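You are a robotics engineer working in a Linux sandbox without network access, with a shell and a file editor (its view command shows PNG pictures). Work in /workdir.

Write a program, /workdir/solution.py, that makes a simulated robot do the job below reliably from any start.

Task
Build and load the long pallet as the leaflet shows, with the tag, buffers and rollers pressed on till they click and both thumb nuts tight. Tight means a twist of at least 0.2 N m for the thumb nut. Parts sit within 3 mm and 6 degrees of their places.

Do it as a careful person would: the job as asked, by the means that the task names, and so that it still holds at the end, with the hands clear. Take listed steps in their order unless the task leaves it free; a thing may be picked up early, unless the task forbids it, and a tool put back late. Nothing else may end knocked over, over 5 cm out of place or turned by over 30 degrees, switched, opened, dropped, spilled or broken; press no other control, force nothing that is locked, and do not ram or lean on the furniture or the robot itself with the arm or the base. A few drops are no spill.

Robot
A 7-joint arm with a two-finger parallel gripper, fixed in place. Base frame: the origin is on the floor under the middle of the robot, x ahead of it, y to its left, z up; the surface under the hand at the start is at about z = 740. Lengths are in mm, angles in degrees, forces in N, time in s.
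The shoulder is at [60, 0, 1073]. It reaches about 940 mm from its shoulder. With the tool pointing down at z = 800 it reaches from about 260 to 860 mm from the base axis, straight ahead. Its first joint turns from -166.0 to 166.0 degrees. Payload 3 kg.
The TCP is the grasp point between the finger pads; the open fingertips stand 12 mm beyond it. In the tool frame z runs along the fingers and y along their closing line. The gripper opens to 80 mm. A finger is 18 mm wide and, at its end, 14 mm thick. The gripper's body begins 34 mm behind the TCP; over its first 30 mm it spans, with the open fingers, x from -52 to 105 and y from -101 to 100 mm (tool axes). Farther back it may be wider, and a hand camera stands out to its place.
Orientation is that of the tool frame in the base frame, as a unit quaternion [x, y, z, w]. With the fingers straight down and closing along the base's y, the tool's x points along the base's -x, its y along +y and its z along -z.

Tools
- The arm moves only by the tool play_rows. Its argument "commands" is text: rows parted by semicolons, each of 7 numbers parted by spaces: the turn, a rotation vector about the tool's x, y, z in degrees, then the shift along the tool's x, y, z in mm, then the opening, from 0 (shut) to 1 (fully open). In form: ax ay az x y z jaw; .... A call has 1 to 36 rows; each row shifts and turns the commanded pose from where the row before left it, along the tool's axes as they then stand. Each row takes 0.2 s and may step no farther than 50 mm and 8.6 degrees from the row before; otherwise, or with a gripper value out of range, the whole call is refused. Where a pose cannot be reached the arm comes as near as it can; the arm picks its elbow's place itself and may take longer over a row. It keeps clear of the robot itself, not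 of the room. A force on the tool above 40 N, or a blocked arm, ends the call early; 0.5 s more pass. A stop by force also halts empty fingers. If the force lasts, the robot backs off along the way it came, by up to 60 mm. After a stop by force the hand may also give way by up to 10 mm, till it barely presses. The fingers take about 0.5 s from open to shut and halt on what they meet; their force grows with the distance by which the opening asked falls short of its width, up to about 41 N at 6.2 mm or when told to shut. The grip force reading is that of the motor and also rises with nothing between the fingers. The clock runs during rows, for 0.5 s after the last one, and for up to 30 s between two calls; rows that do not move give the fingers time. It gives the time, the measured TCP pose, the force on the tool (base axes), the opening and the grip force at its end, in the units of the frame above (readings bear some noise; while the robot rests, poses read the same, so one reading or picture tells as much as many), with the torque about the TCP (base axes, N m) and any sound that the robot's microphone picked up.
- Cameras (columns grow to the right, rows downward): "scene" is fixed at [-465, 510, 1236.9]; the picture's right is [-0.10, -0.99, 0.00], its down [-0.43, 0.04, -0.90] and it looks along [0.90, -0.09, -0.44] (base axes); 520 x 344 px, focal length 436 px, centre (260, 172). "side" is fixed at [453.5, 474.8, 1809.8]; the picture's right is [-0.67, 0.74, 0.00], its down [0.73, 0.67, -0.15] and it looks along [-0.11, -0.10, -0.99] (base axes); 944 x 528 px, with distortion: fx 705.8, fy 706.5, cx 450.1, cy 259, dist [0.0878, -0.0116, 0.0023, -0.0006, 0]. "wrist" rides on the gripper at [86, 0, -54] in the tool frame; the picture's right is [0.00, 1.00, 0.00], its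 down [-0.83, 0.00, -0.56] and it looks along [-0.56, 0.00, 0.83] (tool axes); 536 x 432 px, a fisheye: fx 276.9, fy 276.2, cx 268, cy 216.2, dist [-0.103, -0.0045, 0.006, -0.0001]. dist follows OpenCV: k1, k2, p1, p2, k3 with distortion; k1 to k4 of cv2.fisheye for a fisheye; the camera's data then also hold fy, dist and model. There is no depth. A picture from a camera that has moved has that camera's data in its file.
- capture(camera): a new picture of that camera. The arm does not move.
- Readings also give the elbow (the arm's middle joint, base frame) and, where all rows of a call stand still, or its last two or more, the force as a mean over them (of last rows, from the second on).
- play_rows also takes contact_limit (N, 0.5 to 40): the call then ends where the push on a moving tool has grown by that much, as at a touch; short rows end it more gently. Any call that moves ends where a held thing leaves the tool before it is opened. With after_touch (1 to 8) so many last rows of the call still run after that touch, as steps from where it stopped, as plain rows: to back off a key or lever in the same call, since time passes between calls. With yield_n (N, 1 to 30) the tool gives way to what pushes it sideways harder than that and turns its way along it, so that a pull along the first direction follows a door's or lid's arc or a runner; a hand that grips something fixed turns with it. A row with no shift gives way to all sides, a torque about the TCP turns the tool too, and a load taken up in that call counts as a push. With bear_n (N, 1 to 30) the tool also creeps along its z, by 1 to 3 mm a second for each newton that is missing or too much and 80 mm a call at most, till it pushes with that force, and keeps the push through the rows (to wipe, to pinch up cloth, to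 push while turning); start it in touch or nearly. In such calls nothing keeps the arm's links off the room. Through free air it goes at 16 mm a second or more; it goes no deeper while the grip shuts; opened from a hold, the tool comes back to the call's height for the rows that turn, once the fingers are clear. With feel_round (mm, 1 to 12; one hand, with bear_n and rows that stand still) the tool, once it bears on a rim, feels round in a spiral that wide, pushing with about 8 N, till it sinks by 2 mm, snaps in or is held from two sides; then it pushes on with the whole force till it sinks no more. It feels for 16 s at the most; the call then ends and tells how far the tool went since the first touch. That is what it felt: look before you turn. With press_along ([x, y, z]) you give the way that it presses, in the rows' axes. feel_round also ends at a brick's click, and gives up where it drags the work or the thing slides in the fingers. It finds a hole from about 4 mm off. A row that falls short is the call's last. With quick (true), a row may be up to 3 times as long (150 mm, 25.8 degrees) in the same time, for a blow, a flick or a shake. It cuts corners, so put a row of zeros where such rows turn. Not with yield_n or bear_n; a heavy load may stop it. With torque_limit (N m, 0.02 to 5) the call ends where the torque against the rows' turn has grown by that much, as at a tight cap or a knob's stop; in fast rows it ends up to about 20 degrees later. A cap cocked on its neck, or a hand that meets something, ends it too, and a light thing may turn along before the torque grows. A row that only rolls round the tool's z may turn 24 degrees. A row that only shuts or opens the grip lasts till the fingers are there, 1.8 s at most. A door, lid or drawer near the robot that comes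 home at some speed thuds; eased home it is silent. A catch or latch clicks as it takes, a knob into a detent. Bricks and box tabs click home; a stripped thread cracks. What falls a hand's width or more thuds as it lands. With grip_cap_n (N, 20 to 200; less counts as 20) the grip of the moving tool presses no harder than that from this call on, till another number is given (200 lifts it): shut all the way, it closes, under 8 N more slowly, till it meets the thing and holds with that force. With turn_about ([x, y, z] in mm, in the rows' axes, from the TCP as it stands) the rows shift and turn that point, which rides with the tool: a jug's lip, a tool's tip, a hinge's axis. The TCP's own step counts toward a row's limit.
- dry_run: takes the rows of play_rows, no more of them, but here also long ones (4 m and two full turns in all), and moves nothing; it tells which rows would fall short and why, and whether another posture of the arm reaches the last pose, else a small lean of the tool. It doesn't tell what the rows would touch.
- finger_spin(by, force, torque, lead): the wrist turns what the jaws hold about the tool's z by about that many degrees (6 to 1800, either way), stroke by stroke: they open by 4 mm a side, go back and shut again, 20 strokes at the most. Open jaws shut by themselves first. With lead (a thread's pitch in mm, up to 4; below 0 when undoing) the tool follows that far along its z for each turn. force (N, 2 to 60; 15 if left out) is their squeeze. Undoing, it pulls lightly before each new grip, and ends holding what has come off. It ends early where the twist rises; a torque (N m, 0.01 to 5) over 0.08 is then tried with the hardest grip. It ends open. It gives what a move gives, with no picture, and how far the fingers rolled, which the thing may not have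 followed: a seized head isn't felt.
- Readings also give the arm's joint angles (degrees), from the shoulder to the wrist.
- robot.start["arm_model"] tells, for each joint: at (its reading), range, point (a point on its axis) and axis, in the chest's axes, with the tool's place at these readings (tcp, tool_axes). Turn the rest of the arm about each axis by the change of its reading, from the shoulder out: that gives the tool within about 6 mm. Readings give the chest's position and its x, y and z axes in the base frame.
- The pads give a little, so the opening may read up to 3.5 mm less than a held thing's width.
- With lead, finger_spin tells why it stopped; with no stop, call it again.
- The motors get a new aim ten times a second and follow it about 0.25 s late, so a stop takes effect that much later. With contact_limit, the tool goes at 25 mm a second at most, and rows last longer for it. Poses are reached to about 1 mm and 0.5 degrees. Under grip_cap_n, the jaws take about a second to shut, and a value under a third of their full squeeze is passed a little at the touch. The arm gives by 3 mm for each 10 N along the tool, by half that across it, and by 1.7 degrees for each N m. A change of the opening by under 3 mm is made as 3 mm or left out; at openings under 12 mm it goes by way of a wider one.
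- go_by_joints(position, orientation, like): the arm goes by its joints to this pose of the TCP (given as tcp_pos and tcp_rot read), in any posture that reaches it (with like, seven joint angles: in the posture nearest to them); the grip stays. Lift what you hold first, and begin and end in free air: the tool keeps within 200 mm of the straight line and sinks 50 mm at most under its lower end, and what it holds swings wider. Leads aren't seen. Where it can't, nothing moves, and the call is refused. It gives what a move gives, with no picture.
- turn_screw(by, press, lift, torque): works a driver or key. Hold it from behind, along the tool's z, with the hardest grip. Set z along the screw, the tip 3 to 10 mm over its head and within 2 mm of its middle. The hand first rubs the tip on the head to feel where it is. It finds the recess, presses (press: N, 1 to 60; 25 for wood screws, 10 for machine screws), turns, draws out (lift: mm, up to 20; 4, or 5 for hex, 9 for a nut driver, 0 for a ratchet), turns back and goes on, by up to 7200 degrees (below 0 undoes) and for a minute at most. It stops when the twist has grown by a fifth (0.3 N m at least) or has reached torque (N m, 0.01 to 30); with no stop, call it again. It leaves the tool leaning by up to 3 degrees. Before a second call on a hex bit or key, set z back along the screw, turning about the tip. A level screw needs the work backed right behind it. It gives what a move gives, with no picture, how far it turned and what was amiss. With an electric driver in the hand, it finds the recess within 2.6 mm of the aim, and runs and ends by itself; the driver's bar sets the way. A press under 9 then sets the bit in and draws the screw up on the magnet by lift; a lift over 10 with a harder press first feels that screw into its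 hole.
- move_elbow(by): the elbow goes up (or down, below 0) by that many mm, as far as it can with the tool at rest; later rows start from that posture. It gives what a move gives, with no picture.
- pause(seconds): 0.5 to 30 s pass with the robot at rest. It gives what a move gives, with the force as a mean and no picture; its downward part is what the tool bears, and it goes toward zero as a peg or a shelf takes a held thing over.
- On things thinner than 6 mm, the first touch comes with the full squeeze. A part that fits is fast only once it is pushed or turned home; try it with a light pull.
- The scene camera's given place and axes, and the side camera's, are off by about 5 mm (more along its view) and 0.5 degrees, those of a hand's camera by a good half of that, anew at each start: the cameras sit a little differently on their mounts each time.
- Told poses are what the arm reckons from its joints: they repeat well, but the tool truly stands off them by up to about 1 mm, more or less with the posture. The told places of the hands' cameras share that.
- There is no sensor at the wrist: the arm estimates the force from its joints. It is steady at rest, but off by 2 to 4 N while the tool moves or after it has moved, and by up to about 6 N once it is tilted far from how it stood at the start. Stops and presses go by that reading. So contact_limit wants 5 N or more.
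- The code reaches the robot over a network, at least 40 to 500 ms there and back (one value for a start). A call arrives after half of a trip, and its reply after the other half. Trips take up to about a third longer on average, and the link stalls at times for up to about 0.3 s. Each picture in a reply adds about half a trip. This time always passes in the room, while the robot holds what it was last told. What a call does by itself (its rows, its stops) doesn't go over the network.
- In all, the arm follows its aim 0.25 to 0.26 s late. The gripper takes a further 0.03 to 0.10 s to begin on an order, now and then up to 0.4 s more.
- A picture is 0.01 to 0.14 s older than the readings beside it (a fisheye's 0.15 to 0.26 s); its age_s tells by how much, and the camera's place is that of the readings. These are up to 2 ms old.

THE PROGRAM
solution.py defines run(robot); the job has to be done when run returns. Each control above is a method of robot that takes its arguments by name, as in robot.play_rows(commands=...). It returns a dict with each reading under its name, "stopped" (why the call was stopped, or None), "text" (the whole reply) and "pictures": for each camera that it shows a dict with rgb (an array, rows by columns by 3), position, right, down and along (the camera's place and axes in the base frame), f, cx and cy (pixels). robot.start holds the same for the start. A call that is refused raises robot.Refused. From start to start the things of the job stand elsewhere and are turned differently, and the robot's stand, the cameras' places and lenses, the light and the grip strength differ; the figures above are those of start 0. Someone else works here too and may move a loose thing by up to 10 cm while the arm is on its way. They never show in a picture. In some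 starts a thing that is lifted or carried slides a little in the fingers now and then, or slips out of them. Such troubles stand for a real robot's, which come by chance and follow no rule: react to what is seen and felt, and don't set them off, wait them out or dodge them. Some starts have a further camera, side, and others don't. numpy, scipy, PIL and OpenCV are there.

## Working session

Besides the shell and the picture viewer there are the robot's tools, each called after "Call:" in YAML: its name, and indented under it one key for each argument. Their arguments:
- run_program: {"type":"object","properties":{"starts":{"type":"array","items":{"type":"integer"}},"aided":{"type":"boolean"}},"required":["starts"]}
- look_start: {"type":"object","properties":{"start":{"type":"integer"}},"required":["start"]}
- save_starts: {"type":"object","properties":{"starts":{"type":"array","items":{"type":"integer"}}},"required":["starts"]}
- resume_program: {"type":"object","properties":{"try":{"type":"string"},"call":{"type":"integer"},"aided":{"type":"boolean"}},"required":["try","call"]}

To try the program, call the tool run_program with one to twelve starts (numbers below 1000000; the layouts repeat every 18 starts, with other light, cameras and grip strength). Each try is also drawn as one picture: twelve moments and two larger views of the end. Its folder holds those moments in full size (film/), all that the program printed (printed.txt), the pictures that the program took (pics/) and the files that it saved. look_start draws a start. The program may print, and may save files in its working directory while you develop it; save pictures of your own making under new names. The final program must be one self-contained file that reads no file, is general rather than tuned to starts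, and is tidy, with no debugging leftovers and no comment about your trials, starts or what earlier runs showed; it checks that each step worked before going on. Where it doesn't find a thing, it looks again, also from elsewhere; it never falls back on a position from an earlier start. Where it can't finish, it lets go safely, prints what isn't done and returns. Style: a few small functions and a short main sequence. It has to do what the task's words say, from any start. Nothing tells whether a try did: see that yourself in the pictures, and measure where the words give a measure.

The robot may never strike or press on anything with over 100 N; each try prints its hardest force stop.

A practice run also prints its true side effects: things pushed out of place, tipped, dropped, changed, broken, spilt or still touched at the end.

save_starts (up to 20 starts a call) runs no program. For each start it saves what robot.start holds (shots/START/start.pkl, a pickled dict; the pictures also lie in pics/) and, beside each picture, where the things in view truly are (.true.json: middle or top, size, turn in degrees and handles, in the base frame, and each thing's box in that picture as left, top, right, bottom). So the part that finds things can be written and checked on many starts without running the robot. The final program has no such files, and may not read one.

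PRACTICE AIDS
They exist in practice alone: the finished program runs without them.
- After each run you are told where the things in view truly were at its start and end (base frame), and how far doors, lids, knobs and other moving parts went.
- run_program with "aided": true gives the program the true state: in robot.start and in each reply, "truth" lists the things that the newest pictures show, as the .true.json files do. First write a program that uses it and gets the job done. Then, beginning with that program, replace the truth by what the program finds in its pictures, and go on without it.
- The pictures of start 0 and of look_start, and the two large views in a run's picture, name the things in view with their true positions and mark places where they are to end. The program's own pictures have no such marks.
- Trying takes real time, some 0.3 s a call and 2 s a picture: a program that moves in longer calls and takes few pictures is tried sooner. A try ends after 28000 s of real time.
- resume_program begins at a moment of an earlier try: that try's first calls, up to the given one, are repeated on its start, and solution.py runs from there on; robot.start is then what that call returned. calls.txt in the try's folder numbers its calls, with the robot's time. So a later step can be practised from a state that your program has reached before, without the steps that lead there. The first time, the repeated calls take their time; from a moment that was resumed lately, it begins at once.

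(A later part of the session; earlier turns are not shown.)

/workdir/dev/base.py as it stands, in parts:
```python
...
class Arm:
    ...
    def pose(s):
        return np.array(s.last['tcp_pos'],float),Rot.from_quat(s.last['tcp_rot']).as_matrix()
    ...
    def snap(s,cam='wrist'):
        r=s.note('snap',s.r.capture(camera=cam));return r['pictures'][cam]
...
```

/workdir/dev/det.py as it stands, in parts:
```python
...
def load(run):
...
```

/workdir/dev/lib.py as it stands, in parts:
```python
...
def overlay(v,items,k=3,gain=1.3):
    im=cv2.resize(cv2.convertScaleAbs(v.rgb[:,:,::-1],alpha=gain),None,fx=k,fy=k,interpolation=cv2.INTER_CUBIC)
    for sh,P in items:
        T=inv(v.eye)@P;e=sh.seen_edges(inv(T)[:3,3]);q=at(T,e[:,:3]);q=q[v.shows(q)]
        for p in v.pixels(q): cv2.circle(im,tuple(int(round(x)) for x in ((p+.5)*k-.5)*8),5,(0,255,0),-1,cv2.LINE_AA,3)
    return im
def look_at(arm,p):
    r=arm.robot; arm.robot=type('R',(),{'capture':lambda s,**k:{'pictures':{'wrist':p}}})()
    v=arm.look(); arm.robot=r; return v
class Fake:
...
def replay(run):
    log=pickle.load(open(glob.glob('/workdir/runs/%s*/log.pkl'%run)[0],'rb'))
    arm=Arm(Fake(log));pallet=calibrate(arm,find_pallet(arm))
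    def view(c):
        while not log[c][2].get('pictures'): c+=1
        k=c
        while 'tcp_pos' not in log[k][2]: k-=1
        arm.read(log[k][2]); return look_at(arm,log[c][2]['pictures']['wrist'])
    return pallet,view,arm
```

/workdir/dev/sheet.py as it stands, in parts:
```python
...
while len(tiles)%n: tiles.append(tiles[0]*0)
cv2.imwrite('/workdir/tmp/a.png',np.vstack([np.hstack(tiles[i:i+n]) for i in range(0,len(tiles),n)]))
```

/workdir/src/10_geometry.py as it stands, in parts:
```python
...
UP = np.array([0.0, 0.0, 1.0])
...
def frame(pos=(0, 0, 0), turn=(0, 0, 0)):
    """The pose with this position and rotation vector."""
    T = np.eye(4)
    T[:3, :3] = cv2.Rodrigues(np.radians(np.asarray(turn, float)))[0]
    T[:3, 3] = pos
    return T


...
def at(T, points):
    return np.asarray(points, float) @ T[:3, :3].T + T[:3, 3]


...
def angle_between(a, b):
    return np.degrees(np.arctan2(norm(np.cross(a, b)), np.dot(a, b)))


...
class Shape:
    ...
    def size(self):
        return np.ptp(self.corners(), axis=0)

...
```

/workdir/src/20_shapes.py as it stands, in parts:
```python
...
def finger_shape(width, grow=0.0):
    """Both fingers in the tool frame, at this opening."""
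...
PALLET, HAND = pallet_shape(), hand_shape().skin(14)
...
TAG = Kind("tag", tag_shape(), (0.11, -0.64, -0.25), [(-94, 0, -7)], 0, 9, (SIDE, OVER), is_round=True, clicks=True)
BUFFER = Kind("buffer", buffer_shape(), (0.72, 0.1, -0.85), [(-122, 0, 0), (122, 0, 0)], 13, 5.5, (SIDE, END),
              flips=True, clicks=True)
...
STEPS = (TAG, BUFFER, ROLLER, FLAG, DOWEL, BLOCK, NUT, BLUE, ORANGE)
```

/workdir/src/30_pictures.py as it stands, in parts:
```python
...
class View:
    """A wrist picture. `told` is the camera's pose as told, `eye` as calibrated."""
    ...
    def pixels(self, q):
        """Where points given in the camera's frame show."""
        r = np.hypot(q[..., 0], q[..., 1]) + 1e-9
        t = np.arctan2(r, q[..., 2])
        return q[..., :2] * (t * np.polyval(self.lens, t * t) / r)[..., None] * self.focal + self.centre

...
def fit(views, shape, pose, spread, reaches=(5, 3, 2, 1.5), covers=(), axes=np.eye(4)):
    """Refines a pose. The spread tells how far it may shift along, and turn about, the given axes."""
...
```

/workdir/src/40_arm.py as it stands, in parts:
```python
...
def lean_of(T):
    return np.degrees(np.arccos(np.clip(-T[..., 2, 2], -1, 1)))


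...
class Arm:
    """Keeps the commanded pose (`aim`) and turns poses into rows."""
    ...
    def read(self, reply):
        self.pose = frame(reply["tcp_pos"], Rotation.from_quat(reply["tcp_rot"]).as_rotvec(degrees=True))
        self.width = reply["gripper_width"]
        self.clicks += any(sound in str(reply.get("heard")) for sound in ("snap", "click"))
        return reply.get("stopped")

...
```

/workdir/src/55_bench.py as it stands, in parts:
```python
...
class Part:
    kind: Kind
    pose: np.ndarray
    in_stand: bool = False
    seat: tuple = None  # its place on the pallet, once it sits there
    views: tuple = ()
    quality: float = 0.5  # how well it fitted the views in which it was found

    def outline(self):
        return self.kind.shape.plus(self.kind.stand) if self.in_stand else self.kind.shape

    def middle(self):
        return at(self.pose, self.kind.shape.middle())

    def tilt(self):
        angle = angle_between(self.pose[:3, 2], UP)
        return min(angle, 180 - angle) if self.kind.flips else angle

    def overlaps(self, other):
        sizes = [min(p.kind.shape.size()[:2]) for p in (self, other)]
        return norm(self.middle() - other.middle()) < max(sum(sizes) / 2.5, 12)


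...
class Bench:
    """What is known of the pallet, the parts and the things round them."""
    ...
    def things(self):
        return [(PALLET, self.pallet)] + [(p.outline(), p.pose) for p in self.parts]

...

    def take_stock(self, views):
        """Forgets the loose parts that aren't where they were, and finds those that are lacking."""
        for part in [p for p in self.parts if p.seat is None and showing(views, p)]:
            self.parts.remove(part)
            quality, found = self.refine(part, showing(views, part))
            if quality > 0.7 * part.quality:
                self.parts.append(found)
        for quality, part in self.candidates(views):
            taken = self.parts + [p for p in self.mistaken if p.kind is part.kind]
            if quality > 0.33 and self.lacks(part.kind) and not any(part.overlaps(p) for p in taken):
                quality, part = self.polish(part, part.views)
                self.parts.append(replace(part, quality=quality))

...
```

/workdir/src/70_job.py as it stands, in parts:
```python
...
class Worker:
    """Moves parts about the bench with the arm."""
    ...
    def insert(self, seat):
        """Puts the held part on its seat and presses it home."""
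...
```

```bash
cd /workdir && grep -E "SEATED|TROUBLE|^end|^touch|^pushed|pressed" runs/012_start22/notes.txt | tr '\n' ';' | tr -s ' ' | sed 's/\(True\|False\);/\n/g'; grep -B7 TROUBLE runs/012_start22/notes.txt | cut -c1-190;  grep -B4 "not where" runs/012_start3/notes.txt | cut -c1-190
```

```text
touch [ 0.12 -0.15 6.33];pushed [-3.19 1.64 -0.97];end [-3.19 1.64 -0.97];pressed [ 0.34 0.56 -1.17];SEATED tag q 0.55 [ 0.2 -0.39 -1.27] tilt 2.8 
touch [ 0.42 0.26 12.8 ];pushed [ 0.42 0.41 12.7 ];end [-1.41 0.56 -0.2 ];SEATED buffer q 0.66 [ 0.14 -0.29 0.5 ] tilt 2.8 
touch [ 0.34 1.06 10.92];pushed [ 0.13 0.99 -0.48];end [ 0.13 0.99 -0.48];SEATED buffer q 0.86 [ 0.13 0.1 -0.44] tilt 1.3 
touch [ 0.05 0. 15.2 ];pushed [-0.09 0. 1.9 ];end [ 0.4 -0.35 0.6 ];SEATED roller q 0.68 [0.01 0.1 0.86] tilt 0.7 
touch [-0.27 0.48 15.52];pushed [ 0.15 -0.08 1.92];end [0.01 0.06 0.72];SEATED roller q 0.73 [-0.04 0.1 -0.12] tilt 1.0 
touch [ 0.36 0.36 16.93];pushed [1.16 4.53 8.83];end [1.08 4.46 8.83];TROUBLE roller the part was not seen in the fingers;TROUBLE roller it was not where it had been seen;touch [ 0.04 -0.03 2.01];pushed [-0.04 -0.1 0.41];end [-0.04 -0.1 0.41];SEATED roller q 0.67 [-0.03 0.07 1.62] tilt 0.7 
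TROUBLE roller it was not where it had been seen;touch [-0.48 0.19 2.09];pushed [-0.63 -0.52 0.89];end [-0.63 -0.52 0.89];SEATED roller q 0.71 [ 0.09 0.1 -0.01] tilt 1.4 
touch [-1.42 -0.08 -0.15];end [-1.42 -0.08 -0.15];SEATED flag q 0.44 [0.06 0.41 5.04] tilt 1.4 
touch [ 0.07 -0.29 9.52];pushed [ 0.07 -0.29 9.52];end [-1.2 0.42 0.12];SEATED dowel q 0.73 [ 0.12 -0.45 0.34] tilt 1.6 
touch [-0.73 0.22 0.11];end [-0.73 0.22 0.11];SEATED dowel q 0.76 [-0.31 0.32 1.27] tilt 1.6 
touch [-0.71 0.08 0.9 ];end [-0.71 0.08 0.9 ];SEATED nest block q 0.49 [-0. 0.11 1.15] tilt 2.8 
TROUBLE nest block the floor of the nest was not felt;touch [-0.73 0.11 0.18];end [-0.73 0.11 0.18];SEATED thumb nut q 0.76 [ 0.15 0.05 -0.37] tilt 1.3 
touch [ 0.02 -0.56 0.47];end [ 0.02 -0.56 0.47];SEATED thumb nut q 0.80 [ 0.12 0.16 -0.34] tilt 1.9 
touch [-0.13 0.08 5.02];pushed [-0.13 0.08 5.02];end [2.28 1.2 0.42];SEATED blue strip q 0.54 [0.1 0.78 1.12] tilt 6.4 
touch [-0.48 -0.04 -4.17];end [-0.48 -0.04 -4.17];SEATED orange strip q 0.34 [ 0.11 0.74 -1.06] tilt 6.5 
pushed [1.16 4.53 8.83]
 #179 capture
 #180 play 3 bear_n=20 feel_round=2 press_along=[-0.01 -0.01  1.  ] t 262.6 [301.5, 656.4, 789.0] F [2.5, -1.4, 2.9] w 21.2 row 3: it sank and bears again, or is held from two sides {'went':
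end [1.08 4.46 8.83]
 #181 play 6  t 264.5 [297.4, 654.0, 808.6] F [3.4, 0.4, 1.2] w 21.3  
 #182 capture
sight [-0.89  0.08 -0.  ] -0.8 q 0.15 free [ 0.7  -0.19 -0.21] -10.6 q 0.23
TROUBLE roller the part was not seen in the fingers
--
 #204 capture
 #205 play 7  t 294.6 [642.6, 443.1, 935.9] F [1.9, -2.9, 2.1] w 80.0  
 #206 capture
 #207 dry_ 4  t None None F None w None  {'every row is in reach': ''}
plan roller (-114, -50, 2) cost 0.3 lean 0/0 wound -68/-65 open 36 at [208.74  45.73 -11.  ] tilt 0
 #208 play 5  t 299.0 [591.1, 494.0, 795.3] F [2.2, 1.1, 0.5] w 36.0  
 #209 capture
TROUBLE roller it was not where it had been seen
--
 #247 play 4  t 344.4 [294.8, 653.5, 818.1] F [2.4, -1.2, 0.4] w 26.1  
 #248 capture
SEATED roller q 0.67 [-0.03  0.07  1.62] tilt 0.7 True
 #249 dry_ 8  t None None F None w None  {'every row is in reach': ''}
plan roller None cost 17.1 lean 19/50 wound 118/119 open 36 at [  34.57 -162.39   -7.  ] tilt 89
 #250 play 22  t 351.3 [327.7, 473.5, 796.8] F [5.5, -0.5, 2.5] w 36.1  
 #251 capture
TROUBLE roller it was not where it had been seen
--
plan nest block None cost 6.9 lean 25/25 wound -73/-76 open 54 at [-248.9    56.6    -8.55] tilt 0
 #498 play 2  t 677.3 [276.5, 826.5, 799.2] F [1.8, 1.5, 2.9] w 54.0  
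 #499 play 2  t 678.3 [276.0, 825.9, 799.1] F [1.6, 2.4, 3.3] w 54.0  
 #500 play 2  t 679.3 [275.9, 825.9, 799.1] F [1.6, 2.4, 3.4] w 54.0  
 #501 play 2  t 680.3 [277.0, 825.2, 799.3] F [1.8, 2.4, 3.8] w 54.0  
 #502 play 5 contact_limit=8 t 682.0 [275.5, 825.3, 776.1] F [4.3, 2.2, 1.0] w 54.0  
 #503 play 4 contact_limit=6 t 683.4 [275.5, 826.0, 775.7] F [4.1, 0.9, 5.7] w 53.8  
TROUBLE nest block the floor of the nest was not felt
 #183 dry_ 9  t None None F None w None  {'every row is in reach': ''}
plan roller None cost 17.1 lean 19/49 wound 115/115 open 36 at [  34.94 -162.79   -7.  ] tilt 89
 #184 play 26  t 249.2 [255.0, 403.5, 796.1] F [0.9, 1.7, 0.4] w 36.1  
 #185 capture
TROUBLE roller it was not where it had been seen
--
 #376 dry_ 6  t None None F None w None  {'every row is in reach': ''}
plan blue strip (0, 29, 11) cost 4.1 lean 16/0 wound -19/28 open 44 at [-315.54 -170.82  -13.9 ] tilt 16
 #377 play 13  t 478.1 [-16.4, 632.1, 795.5] F [-0.1, -0.3, 2.2] w 44.1  
 #378 capture
TROUBLE blue strip it was not where it had been seen
```

```bash
cd /workdir && cat > dev/snap.py <<'E'

SNAPS=[]
def _p(p): return dict(kind=STEPS.index(p.kind),pose=p.pose.copy(),in_stand=p.in_stand,seat=p.seat,views=[v.call for v in p.views],quality=p.quality)
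_look=Arm.look
def _dlook(self):
    v=_look(self); r=self.robot; v.call=(len(r.log)-1) if not hasattr(r,'i') else r.i
    SNAPS.append(('look',v.call,self.correction,self.mount,self.width)); return v
Arm.look=_dlook
def _wrap(cls,name,info):
    f=getattr(cls,name)
    def g(self,*a,**k):
        b=self if cls is Bench else self.bench
        d=dict(pallet=b.pallet.copy(),parts=[_p(p) for p in b.parts],white=b.white,after=SNAPS[-1][1],**info(self,*a))
        SNAPS.append((name,SNAPS[-1][1],d)); return f(self,*a,**k)
    setattr(cls,name,g)
_wrap(Bench,'examine',lambda s,part,view:dict(part=_p(part),view=view.call))
_wrap(Bench,'take_stock',lambda s,views:dict(views=[v.call for v in views]))
_wrap(Bench,'seated',lambda s,kind,seat,view,*a:dict(kind=STEPS.index(kind),seat=seat,view=view.call))
_wrap(Worker,'sight',lambda s,*a:dict(part=_p(s.hold.part),held=s.hold.held.copy()))
_wrap(Worker,'insert',lambda s,seat,*a:dict(part=_p(s.hold.part),held=s.hold.held.copy(),seat=seat))
def snapped(main):
    def run(robot):
        try: main(robot)
        finally: pickle.dump(SNAPS,open('snaps.pkl','wb'))
    return run
E
cat > /tmp/rp.py <<'E'
import sys,os; sys.path.insert(0,'/workdir/dev')
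from lib import *
def note(*a): pass
exec(open('/workdir/dev/snap.py').read())
DEV=True
Worker.tighten=lambda self,seat: None
os.chdir(glob.glob('/workdir/runs/%s*'%sys.argv[1])[0])
log=pickle.load(open('log.pkl','rb'));F=Fake(log)
snapped(run)(F);print(F.i,len(log))
E
cat >> dev/lib.py <<'E'
class Run:
    """A recorded run with its snapshots."""
    def __init__(s,name):
        d=glob.glob('/workdir/runs/%s*'%name)[0];s.name=os.path.basename(d)
        s.log=pickle.load(open(d+'/log.pkl','rb'));S=pickle.load(open(d+'/snaps.pkl','rb'))
        s.looks={x[1]:x[2:] for x in S if x[0]=='look'};s.snaps=[x for x in S if x[0]!='look'];s._b=None;s._v={}
    def view(s,c):
        if c not in s._v:
            corr,mount,w=s.looks[c];v=View(s.log[c][2]['pictures']['wrist'],corr);v.tool=v.told@inv(mount);v.covers=[(finger_shape(w,1.5),v.tool)];v.call=c;s._v[c]=v
        return s._v[c]
    def part(s,p): return Part(STEPS[p['kind']],p['pose'].copy(),p['in_stand'],p['seat'],tuple(s.view(c) for c in p['views']),p['quality'])
    def bench(s,d):
        import copy
        if s._b is None:
            f=[x for x in s.snaps if x[0]=='take_stock'][0][2];s._b=Bench(f['pallet'],[s.view(c) for c in f['views']])
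        b=copy.copy(s._b);b.pallet=d['pallet'];b.fixtures=list(b.fixtures);b.mistaken=[];b.parts=[s.part(p) for p in d['parts']];return b
    def of(s,name): return [x[2] for x in s.snaps if x[0]==name]
    def tool(s,c):
        while 'tcp_pos' not in s.log[c][2]: c-=1
        r=s.log[c][2];return frame(r['tcp_pos'],Rotation.from_quat(r['tcp_rot']).as_rotvec(degrees=True))
def crop(v,items,centre,size=320,k=3,text='',gain=1.2):
    im=overlay(v,items,k,gain);c=(v.pixels(at(inv(v.eye),centre))*k).astype(int).clip(0,[im.shape[1],im.shape[0]]);h=size//2
    im=cv2.copyMakeBorder(im,h,h,h,h,0)[c[1]:c[1]+size,c[0]:c[0]+size].copy();cv2.putText(im,text,(4,16),0,.5,(0,0,255),2);return im
def sheet(tiles,n=5,f='/workdir/tmp/a.png'):
    tiles=list(tiles);n=min(n,len(tiles))
    while len(tiles)%n: tiles.append(tiles[0]*0)
    cv2.imwrite(f,np.vstack([np.hstack(tiles[i:i+n]) for i in range(0,len(tiles),n)]))
E
sed -i '1s/.*/import glob,pickle,json,sys,time,os/' dev/lib.py
(python3 /tmp/rp.py 012_start3 | tail -1 & python3 /tmp/rp.py 012_start22 | tail -1; wait); grep -n heard runs/012_start22/notes.txt | head -3 | cut -c1-150; sed -n '/^plan nest block None/,/TROUBLE/p' runs/012_start22/notes.txt | grep -v -E "capture|dry" | head -34 | cut -c1-150
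```

```text
70: #58 play 17 contact_limit=28 t 102.6 [345.2, 674.2, 789.7] F [0.8, -11.3, 22.4] w 9.5  {'heard': 'snap'}
108: #83 play 3 bear_n=20 feel_round=2 press_along=[-0.01  0.    1.  ] t 135.8 [325.5, 694.3, 783.3] F [3.5, 1.0, 3.8] w 35.8 row 3: it sank and bears
141: #104 play 14 contact_limit=22 t 161.0 [497.4, 522.3, 783.0] F [0.1, -3.4, 20.2] w 15.3  {'heard': 'snap'}
plan nest block None cost 8.2 lean 35/35 wound 106/103 open 54 at [-250.35   67.33   -9.99] tilt 0
 #378 play 20  t 510.2 [281.4, 833.0, 807.3] F [1.6, -1.1, 3.0] w 53.7  
examined [-0.45 -0.84  1.35] tilt 1
plan nest block None cost 7.6 lean 34/34 wound 106/103 open 54 at [-250.07   66.42   -8.65] tilt 0
 #381 play 2  t 511.9 [281.2, 831.8, 798.8] F [2.3, 0.2, 3.2] w 53.7  
 #382 play 5 contact_limit=8 t 513.5 [281.4, 831.9, 776.3] F [1.3, -0.4, 1.8] w 53.7  
 #383 play 4 contact_limit=6 t 515.2 [281.0, 832.1, 775.9] F [1.8, -0.6, 3.1] w 53.6 row 4: changed by as much as was asked 
 #384 play 2  t 516.2 [281.0, 832.3, 776.8] F [2.0, -0.8, 2.1] w 53.7  
 #385 play 16 contact_limit=15 t 520.0 [226.5, 774.2, 776.7] F [1.6, 0.9, 2.7] w 53.7  
 #386 play 4  t 521.5 [226.7, 774.1, 811.8] F [3.0, 0.0, 1.7] w 53.7  
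 #387 play 30  t 528.1 [614.4, 287.5, 936.6] F [2.4, 0.2, 2.8] w 79.7  
 #388 play 2  t 529.1 [614.3, 287.5, 936.4] F [2.4, 0.3, 3.0] w 79.7  
 #390 play 5  t 530.9 [515.0, 385.4, 935.8] F [3.1, -0.9, 2.8] w 79.7  
 #392 play 5  t 532.7 [394.6, 505.3, 935.5] F [2.2, 0.1, 2.6] w 79.7  
 #394 play 5  t 534.6 [273.9, 625.0, 936.3] F [3.5, -0.3, 2.5] w 79.7  
 #396 play 5  t 536.6 [153.6, 745.1, 936.2] F [4.2, -0.6, 1.8] w 79.7  
 #398 play 4  t 538.2 [269.7, 763.5, 936.0] F [1.5, -0.8, 2.3] w 79.7  
 #400 play 7  t 541.3 [457.7, 625.7, 935.6] F [1.3, 0.1, -0.6] w 79.7  
 #402 play 7  t 544.2 [641.5, 443.0, 937.0] F [2.7, 1.4, 1.0] w 79.7  
plan nest block None cost 8.2 lean 29/29 wound -73/-76 open 54 at [-250.     64.89  -10.  ] tilt 0
 #405 play 16  t 550.2 [281.2, 831.8, 807.5] F [2.4, -0.2, 2.3] w 53.7  
examined [-0.61 -0.9   1.97] tilt 0
plan nest block None cost 7.6 lean 30/30 wound -73/-75 open 54 at [-249.8    63.83   -8.03] tilt 0
 #408 play 2  t 552.0 [280.8, 831.1, 800.2] F [1.3, -0.4, 2.4] w 53.7  
 #409 play 2  t 553.0 [279.4, 830.6, 800.5] F [1.1, -0.3, 2.5] w 53.7  
 #410 play 2  t 554.0 [280.4, 830.0, 800.2] F [1.0, 0.0, 2.0] w 53.7  
 #411 play 2  t 555.1 [279.8, 831.3, 800.3] F [1.5, -0.8, 2.6] w 53.7  
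 #412 play 5 contact_limit=8 t 557.5 [279.9, 829.9, 776.4] F [2.1, -1.4, 2.8] w 53.7  
 #413 play 4 contact_limit=6 t 559.5 [279.8, 830.8, 775.9] F [1.5, -0.8, 3.9] w 53.6 row 4: changed by as much as was asked 
 #414 play 2  t 560.5 [279.9, 830.9, 776.8] F [1.9, -0.6, 3.3] w 53.7  
 #415 play 15 contact_limit=15 t 564.1 [230.3, 777.3, 776.3] F [1.8, -0.3, 1.4] w 53.7  
 #416 play 4  t 565.5 [230.3, 777.4, 810.8] F [2.7, 0.5, 1.9] w 53.7  
 #417 play 18  t 570.0 [612.8, 285.6, 937.3] F [2.2, 0.0, 2.3] w 79.7  
 #418 play 2  t 571.0 [612.8, 285.7, 937.3] F [2.2, -0.1, 2.2] w 79.7  Traceback (most recent call last):
  File "/tmp/rp.py", line 9, in <module>
    snapped(run)(F);print(F.i,len(log))
    ~~~~~~~~~~~~^^^
  File "<string>", line 23, in run
  File "sol", line 1370, in run
  File "sol", line 1352, in fill_seat
  File "sol", line 1329, in fit_part
  File "sol", line 1160, in approach
  File "sol", line 1150, in choose
NameError: name 'note' is not defined. Did you mean: 'None'?
Traceback (most recent call last):
  File "/tmp/rp.py", line 9, in <module>
    snapped(run)(F);print(F.i,len(log))
    ~~~~~~~~~~~~^^^
  File "<string>", line 23, in run
  File "sol", line 1370, in run
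  File "sol", line 1352, in fill_seat
  File "sol", line 1329, in fit_part
  File "sol", line 1160, in approach
  File "sol", line 1150, in choose
NameError: name 'note' is not defined. Did you mean: 'None'?
```

```bash
cd /workdir && sed -i 's/^from lib import \*/exec(open("\/workdir\/dev\/lib.py").read())/' /tmp/rp.py && (python3 /tmp/rp.py 012_start3 | tail -1 & python3 /tmp/rp.py 012_start22 | tail -1; wait); cat > dev/ana1.py <<'E'
import sys; sys.path.insert(0,'/workdir/dev')
from lib import *
# for each insertion: free fits at the last hover vs where the tool ended
for name in sys.argv[1:]:
    R=Run(name);S=R.snaps
    for i,x in enumerate(S):
        if x[0]!='insert': continue
        sights=[]
        for y in S[i+1:]:
            if y[0]!='sight': break
            sights.append(y[2])
        if len(sights)!=2: continue
        d=sights[-1];b=R.bench(d);kind=STEPS[d['part']['kind']];seat=x[2]['seat'];held0=x[2]['held'];c=d['after']+1
        while R.log[c][0]!='capture': c+=1
        v=R.view(c)
        pose,q=fit([v],kind.shape,v.tool@d['held'],(3,.5,3,.5,3,.5),(4,3,2,1.5,1.5),b.things(),v.tool)
        pal,q2=fit([v],PALLET,b.pallet,(1,1,2,.01,.01,.3),(3,2,1.5,1.5),[(kind.shape,pose)]+[(p.kind.shape,p.pose) for p in b.parts])
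        e=c
        while not (R.log[e][0]=='play_rows' and R.log[e][2]['gripper_width']>R.log[c-1][2]['gripper_width']+2): e+=1
        end=R.tool(e-1);held=inv(v.tool)@pose
        foot=(0,0,0) if (end@held)[2,2]>0 else (0,0,kind.shape.size()[2])
        miss=at(end@held,foot)-at(pal,seat)
        ax=end[:3,0]*(1,1,0);ax/=norm(ax);ay=end[:3,1]
        print(name[4:],'%-8s'%kind.name[:8],'#%d'%c,'lean %2d'%lean_of(end),'inhand',at(held,kind.shape.middle())-at(held0,kind.shape.middle()),'pal dz %.1f'%(pal[2,3]-b.pallet[2,3]),'| end miss x %.1f y %.1f z %.1f'%(miss@ax,miss@ay,miss[2]),'F',R.log[e-1][2]['force'])
E
python3 dev/ana1.py 012_start3 012_start22
```

```text
513 514
705 706
start3 tag      #45 lean  1 inhand [ 0.51  0.14 -0.52] pal dz 0.2 | end miss x -5.2 y -0.1 z 1.2 F [-0.7, 6.3, 19.0]
start3 buffer   #71 lean  5 inhand [-0.54  0.09 -0.79] pal dz 0.0 | end miss x -1.2 y -0.5 z -0.6 F [1.1, 0.7, 2.4]
start3 buffer   #96 lean  0 inhand [-0.42  0.24 -0.42] pal dz 0.5 | end miss x -1.6 y -0.0 z -1.6 F [-0.4, 1.2, 4.5]
start3 roller   #122 lean  0 inhand [ 1.05  0.2  -1.67] pal dz -0.2 | end miss x -0.0 y -0.0 z 0.8 F [0.0, 0.8, 3.7]
start3 roller   #146 lean  0 inhand [ 1.08  0.33 -2.02] pal dz 0.1 | end miss x 0.8 y 0.9 z 0.7 F [2.4, 0.3, 3.5]
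start3 roller   #172 lean  3 inhand [ 0.66  0.31 -1.87] pal dz 0.4 | end miss x 0.4 y 0.2 z 0.4 F [0.3, -0.4, 3.6]
start3 roller   #217 lean  0 inhand [-0.04  0.19 -0.52] pal dz 0.6 | end miss x 0.1 y -0.4 z 1.4 F [-1.0, 1.1, 2.6]
start3 flag     #240 lean  0 inhand [-1.   -0.04 -0.28] pal dz 0.4 | end miss x -1.1 y 0.3 z -0.9 F [-1.3, 0.9, 2.2]
start3 dowel    #262 lean  1 inhand [ 0.    0.2  -0.42] pal dz 0.1 | end miss x -0.2 y -0.3 z 0.3 F [-2.1, 0.5, 3.2]
start3 dowel    #284 lean  0 inhand [ 0.8   0.29 -1.05] pal dz 0.4 | end miss x -0.3 y 0.2 z 0.6 F [1.5, 1.2, 2.1]
start3 nest blo #306 lean  0 inhand [-0.55  0.12 -0.15] pal dz 0.4 | end miss x -0.7 y -0.2 z 0.7 F [0.4, 0.6, 2.9]
start3 nest blo #326 lean  5 inhand [-0.29  0.11 -0.39] pal dz 0.2 | end miss x 0.2 y -0.1 z 0.9 F [1.3, 0.0, -0.6]
start3 thumb nu #348 lean  0 inhand [ 0.76  0.25 -0.23] pal dz 0.1 | end miss x 0.7 y -0.3 z 0.7 F [-1.4, 1.4, -0.1]
start3 thumb nu #367 lean  0 inhand [ 0.91  0.19 -1.4 ] pal dz 0.2 | end miss x 0.4 y -0.0 z 0.5 F [0.7, -0.4, 2.5]
start3 orange s #500 lean  0 inhand [ 2.05  0.19 -0.52] pal dz -1.2 | end miss x 3.5 y 0.1 z 1.4 F [-1.6, -2.5, 9.9]
start22 tag      #47 lean  1 inhand [ 0.43 -0.   -1.13] pal dz 0.1 | end miss x -2.8 y 0.3 z 0.0 F [0.8, 2.9, 16.4]
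start22 buffer   #74 lean  0 inhand [-0.8   0.01  0.17] pal dz -0.2 | end miss x -1.7 y -0.6 z -0.1 F [3.5, 1.0, 3.8]
start22 buffer   #97 lean  0 inhand [-0.04  0.14 -0.03] pal dz 0.8 | end miss x -1.2 y -0.0 z -1.2 F [0.1, -3.4, 20.2]
start22 roller   #121 lean  5 inhand [ 0.85 -0.06 -1.7 ] pal dz -0.0 | end miss x 0.5 y -0.2 z 0.7 F [4.2, 1.2, 2.1]
start22 roller   #145 lean  0 inhand [ 1.5   0.05 -1.74] pal dz -0.2 | end miss x 0.1 y 0.0 z 1.2 F [1.8, 0.4, 3.4]
start22 roller   #238 lean  0 inhand [ 0.54  0.01 -0.98] pal dz -0.4 | end miss x 0.2 y 0.2 z 0.8 F [1.3, -0.7, 3.5]
start22 roller   #283 lean  0 inhand [ 1.45  0.   -2.1 ] pal dz 0.3 | end miss x 0.8 y -0.0 z 0.7 F [0.8, -1.5, 0.8]
start22 flag     #307 lean  1 inhand [-0.97  0.01 -0.26] pal dz -0.3 | end miss x -1.2 y 0.2 z 0.4 F [3.3, -1.5, 2.6]
start22 dowel    #329 lean  0 inhand [-0.3   0.13 -0.3 ] pal dz -0.2 | end miss x -0.8 y -0.3 z 0.6 F [-0.3, 1.0, 3.2]
start22 dowel    #354 lean  0 inhand [-0.49  0.14 -0.4 ] pal dz 0.1 | end miss x -0.4 y 0.1 z 0.4 F [1.1, 2.1, 3.9]
start22 nest blo #371 lean  9 inhand [ 0.08 -0.09  0.22] pal dz 0.1 | end miss x -0.8 y -0.1 z 0.6 F [1.5, 1.9, 0.5]
start22 thumb nu #565 lean  0 inhand [ 1.15  0.03 -1.07] pal dz -0.1 | end miss x 0.5 y 0.6 z 0.3 F [2.8, -0.1, 2.1]
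start22 thumb nu #620 lean  0 inhand [ 0.82 -0.02 -1.13] pal dz 0.3 | end miss x 0.6 y 0.1 z 0.3 F [2.7, 1.5, 2.5]
start22 blue str #675 lean  0 inhand [ 1.12  0.01 -0.2 ] pal dz -0.2 | end miss x 2.7 y -1.0 z 0.9 F [1.1, -0.5, 1.2]
start22 orange s #698 lean  0 inhand [-0.34 -0.03 -0.44] pal dz 0.0 | end miss x -0.6 y -0.1 z -3.7 F [2.5, 0.7, 1.7]
```

```bash
cd /workdir && cat > /tmp/v1.py <<'E'
import sys; sys.path.insert(0,'/workdir/dev')
from lib import *
tiles=[]
for name,calls in (('012_start3',(45,71,96,122,240,500)),('012_start22',(675,145))):
    R=Run(name)
    for d in R.of('sight'):
        c=d['after']+1
        while R.log[c][0]!='capture': c+=1
        if c not in calls: continue
        b=R.bench(d);kind=STEPS[d['part']['kind']];v=R.view(c)
        pose,q=fit([v],kind.shape,v.tool@d['held'],(3,.5,3,.5,3,.5),(4,3,2,1.5,1.5),b.things(),v.tool)
        k=2 if kind.shape.size()[0]>50 else 4
        tiles.append(crop(v,[(kind.shape,pose),(PALLET,b.pallet)],at(pose,kind.shape.middle()),410,k,'%s %d'%(kind.name,c)))
sheet(tiles,4)
E
python3 /tmp/v1.py
```

```text
(no output)
```

View /workdir/tmp/a.png

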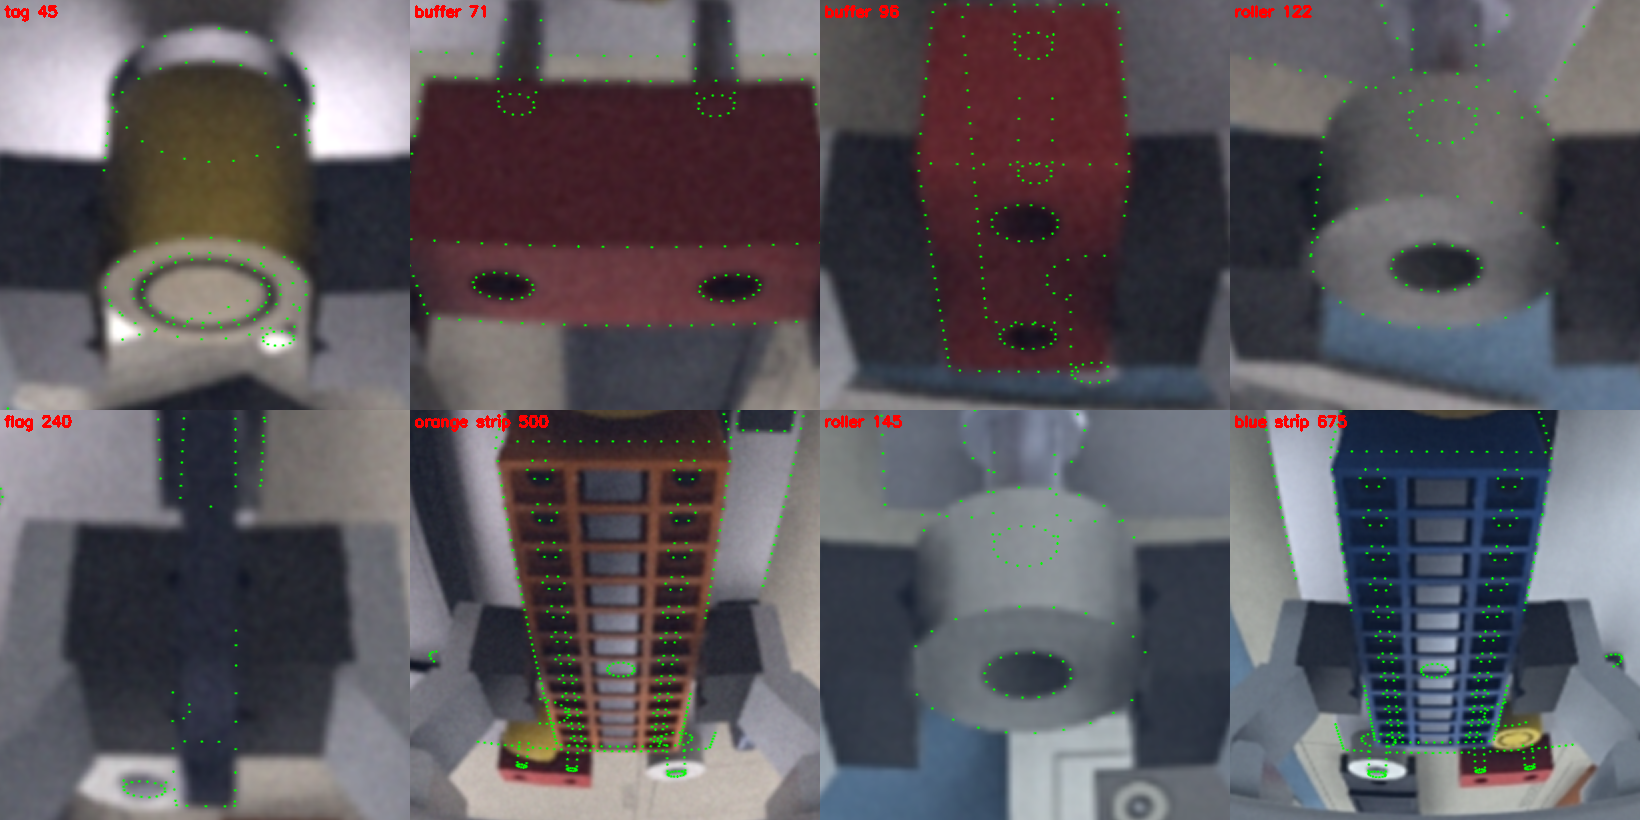

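```bash
cd /workdir && cat > dev/ana2.py <<'E'
import sys; sys.path.insert(0,'/workdir/dev')
from lib import *
tiles=[]
for name in sys.argv[1:]:
    R=Run(name);S=R.snaps
    for i,x in enumerate(S):
        if x[0]!='insert': continue
        d=S[i+2][2];b=R.bench(d);kind=STEPS[d['part']['kind']];seat=x[2]['seat'];c=d['after']+1
        while R.log[c][0]!='capture': c+=1
        e=c
        while not (R.log[e][0]=='play_rows' and R.log[e][2]['gripper_width']>R.log[c-1][2]['gripper_width']+2): e+=1
        t=[k for k in range(c+1,e) if R.log[k][0]=='capture']
        if not t: continue
        v=R.view(t[0]);end=R.tool(e-1)
        pose,q=fit([v],kind.shape,v.tool@d['held'],(3,.5,3,.5,3,.5),(4,3,2,1.5,1.5),b.things(),v.tool)
        pal,q2=fit([v],PALLET,b.pallet,(1,1,2,.01,.01,.3),(3,2,1.5,1.5),[(kind.shape,pose)]+[(p.kind.shape,p.pose) for p in b.parts])
        foot=at(pose,(0,0,0) if pose[2,2]>0 else (0,0,kind.shape.size()[2]));mouth=at(pal,(*seat[:2],kind.mouth))
        if foot[2]-mouth[2]<-5: continue
        ray=foot-v.eye[:3,3];f2=foot+ray*(mouth[2]-foot[2])/ray[2]
        ax=end[:3,0]*(1,1,0);ax/=norm(ax);ay=end[:3,1];went=(end-R.tool(t[0]))[:3,3]
        print(name[4:],'%-8s'%kind.name[:8],'#%d'%t[0],'free: to go x %.1f dz %.1f'%((mouth-foot)@ax,(foot-mouth)[2]),'| z known: to go x %.1f y %.1f'%((mouth-f2)@ax,(mouth-f2)@ay),'| went x %.1f y %.1f'%(went@ax,went@ay),'tilt %.1f'%min(angle_between(pose[:3,2],UP),angle_between(-pose[:3,2],UP)))
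        if kind in(TAG,BUFFER): tiles.append(crop(v,[(kind.shape,pose),(PALLET,pal)][:2*(len(tiles)%2)],foot+(0,0,3),400,6,'%s %d'%(kind.name,t[0])))
sheet(tiles,3)
E
python3 dev/ana2.py 012_start3 012_start22
```

```text
start3 tag      #51 free: to go x -0.8 dz 0.2 | z known: to go x -0.6 y 0.8 | went x -6.0 y 0.8 tilt 1.4
start3 buffer   #77 free: to go x -0.9 dz -0.4 | z known: to go x -1.4 y 0.0 | went x -2.2 y -0.4 tilt 0.6
start3 buffer   #102 free: to go x -1.0 dz -1.0 | z known: to go x -2.1 y -0.4 | went x -2.7 y -0.6 tilt 0.4
start3 roller   #152 free: to go x -0.2 dz 1.0 | z known: to go x 1.0 y 1.2 | went x 0.5 y 1.4 tilt 0.3
start3 orange s #506 free: to go x 0.7 dz -2.1 | z known: to go x -1.7 y 0.6 | went x 2.2 y 1.0 tilt 0.5
start22 tag      #53 free: to go x -1.8 dz 0.8 | z known: to go x -0.8 y -0.3 | went x -3.8 y 0.1 tilt 0.2
start22 buffer   #80 free: to go x -0.8 dz -0.4 | z known: to go x -1.2 y 0.6 | went x -1.8 y -0.2 tilt 0.3
start22 buffer   #103 free: to go x 0.8 dz -2.1 | z known: to go x -1.7 y -0.2 | went x 0.1 y 0.2 tilt 0.2
start22 roller   #125 free: to go x -0.1 dz -0.8 | z known: to go x -1.3 y -0.2 | went x 0.5 y -0.1 tilt 0.3
start22 roller   #151 free: to go x 0.3 dz -0.5 | z known: to go x -0.3 y -0.3 | went x 0.4 y -0.3 tilt 0.1
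start22 roller   #177 free: to go x -0.4 dz 0.5 | z known: to go x -0.6 y 1.4 | went x 308.7 y -93.0 tilt 0.4
start22 dowel    #335 free: to go x -1.0 dz -0.1 | z known: to go x -1.1 y 0.1 | went x -1.4 y -0.4 tilt 0.6
start22 blue str #679 free: to go x -0.8 dz 0.3 | z known: to go x -0.5 y -0.1 | went x 2.4 y -1.1 tilt 0.1
```

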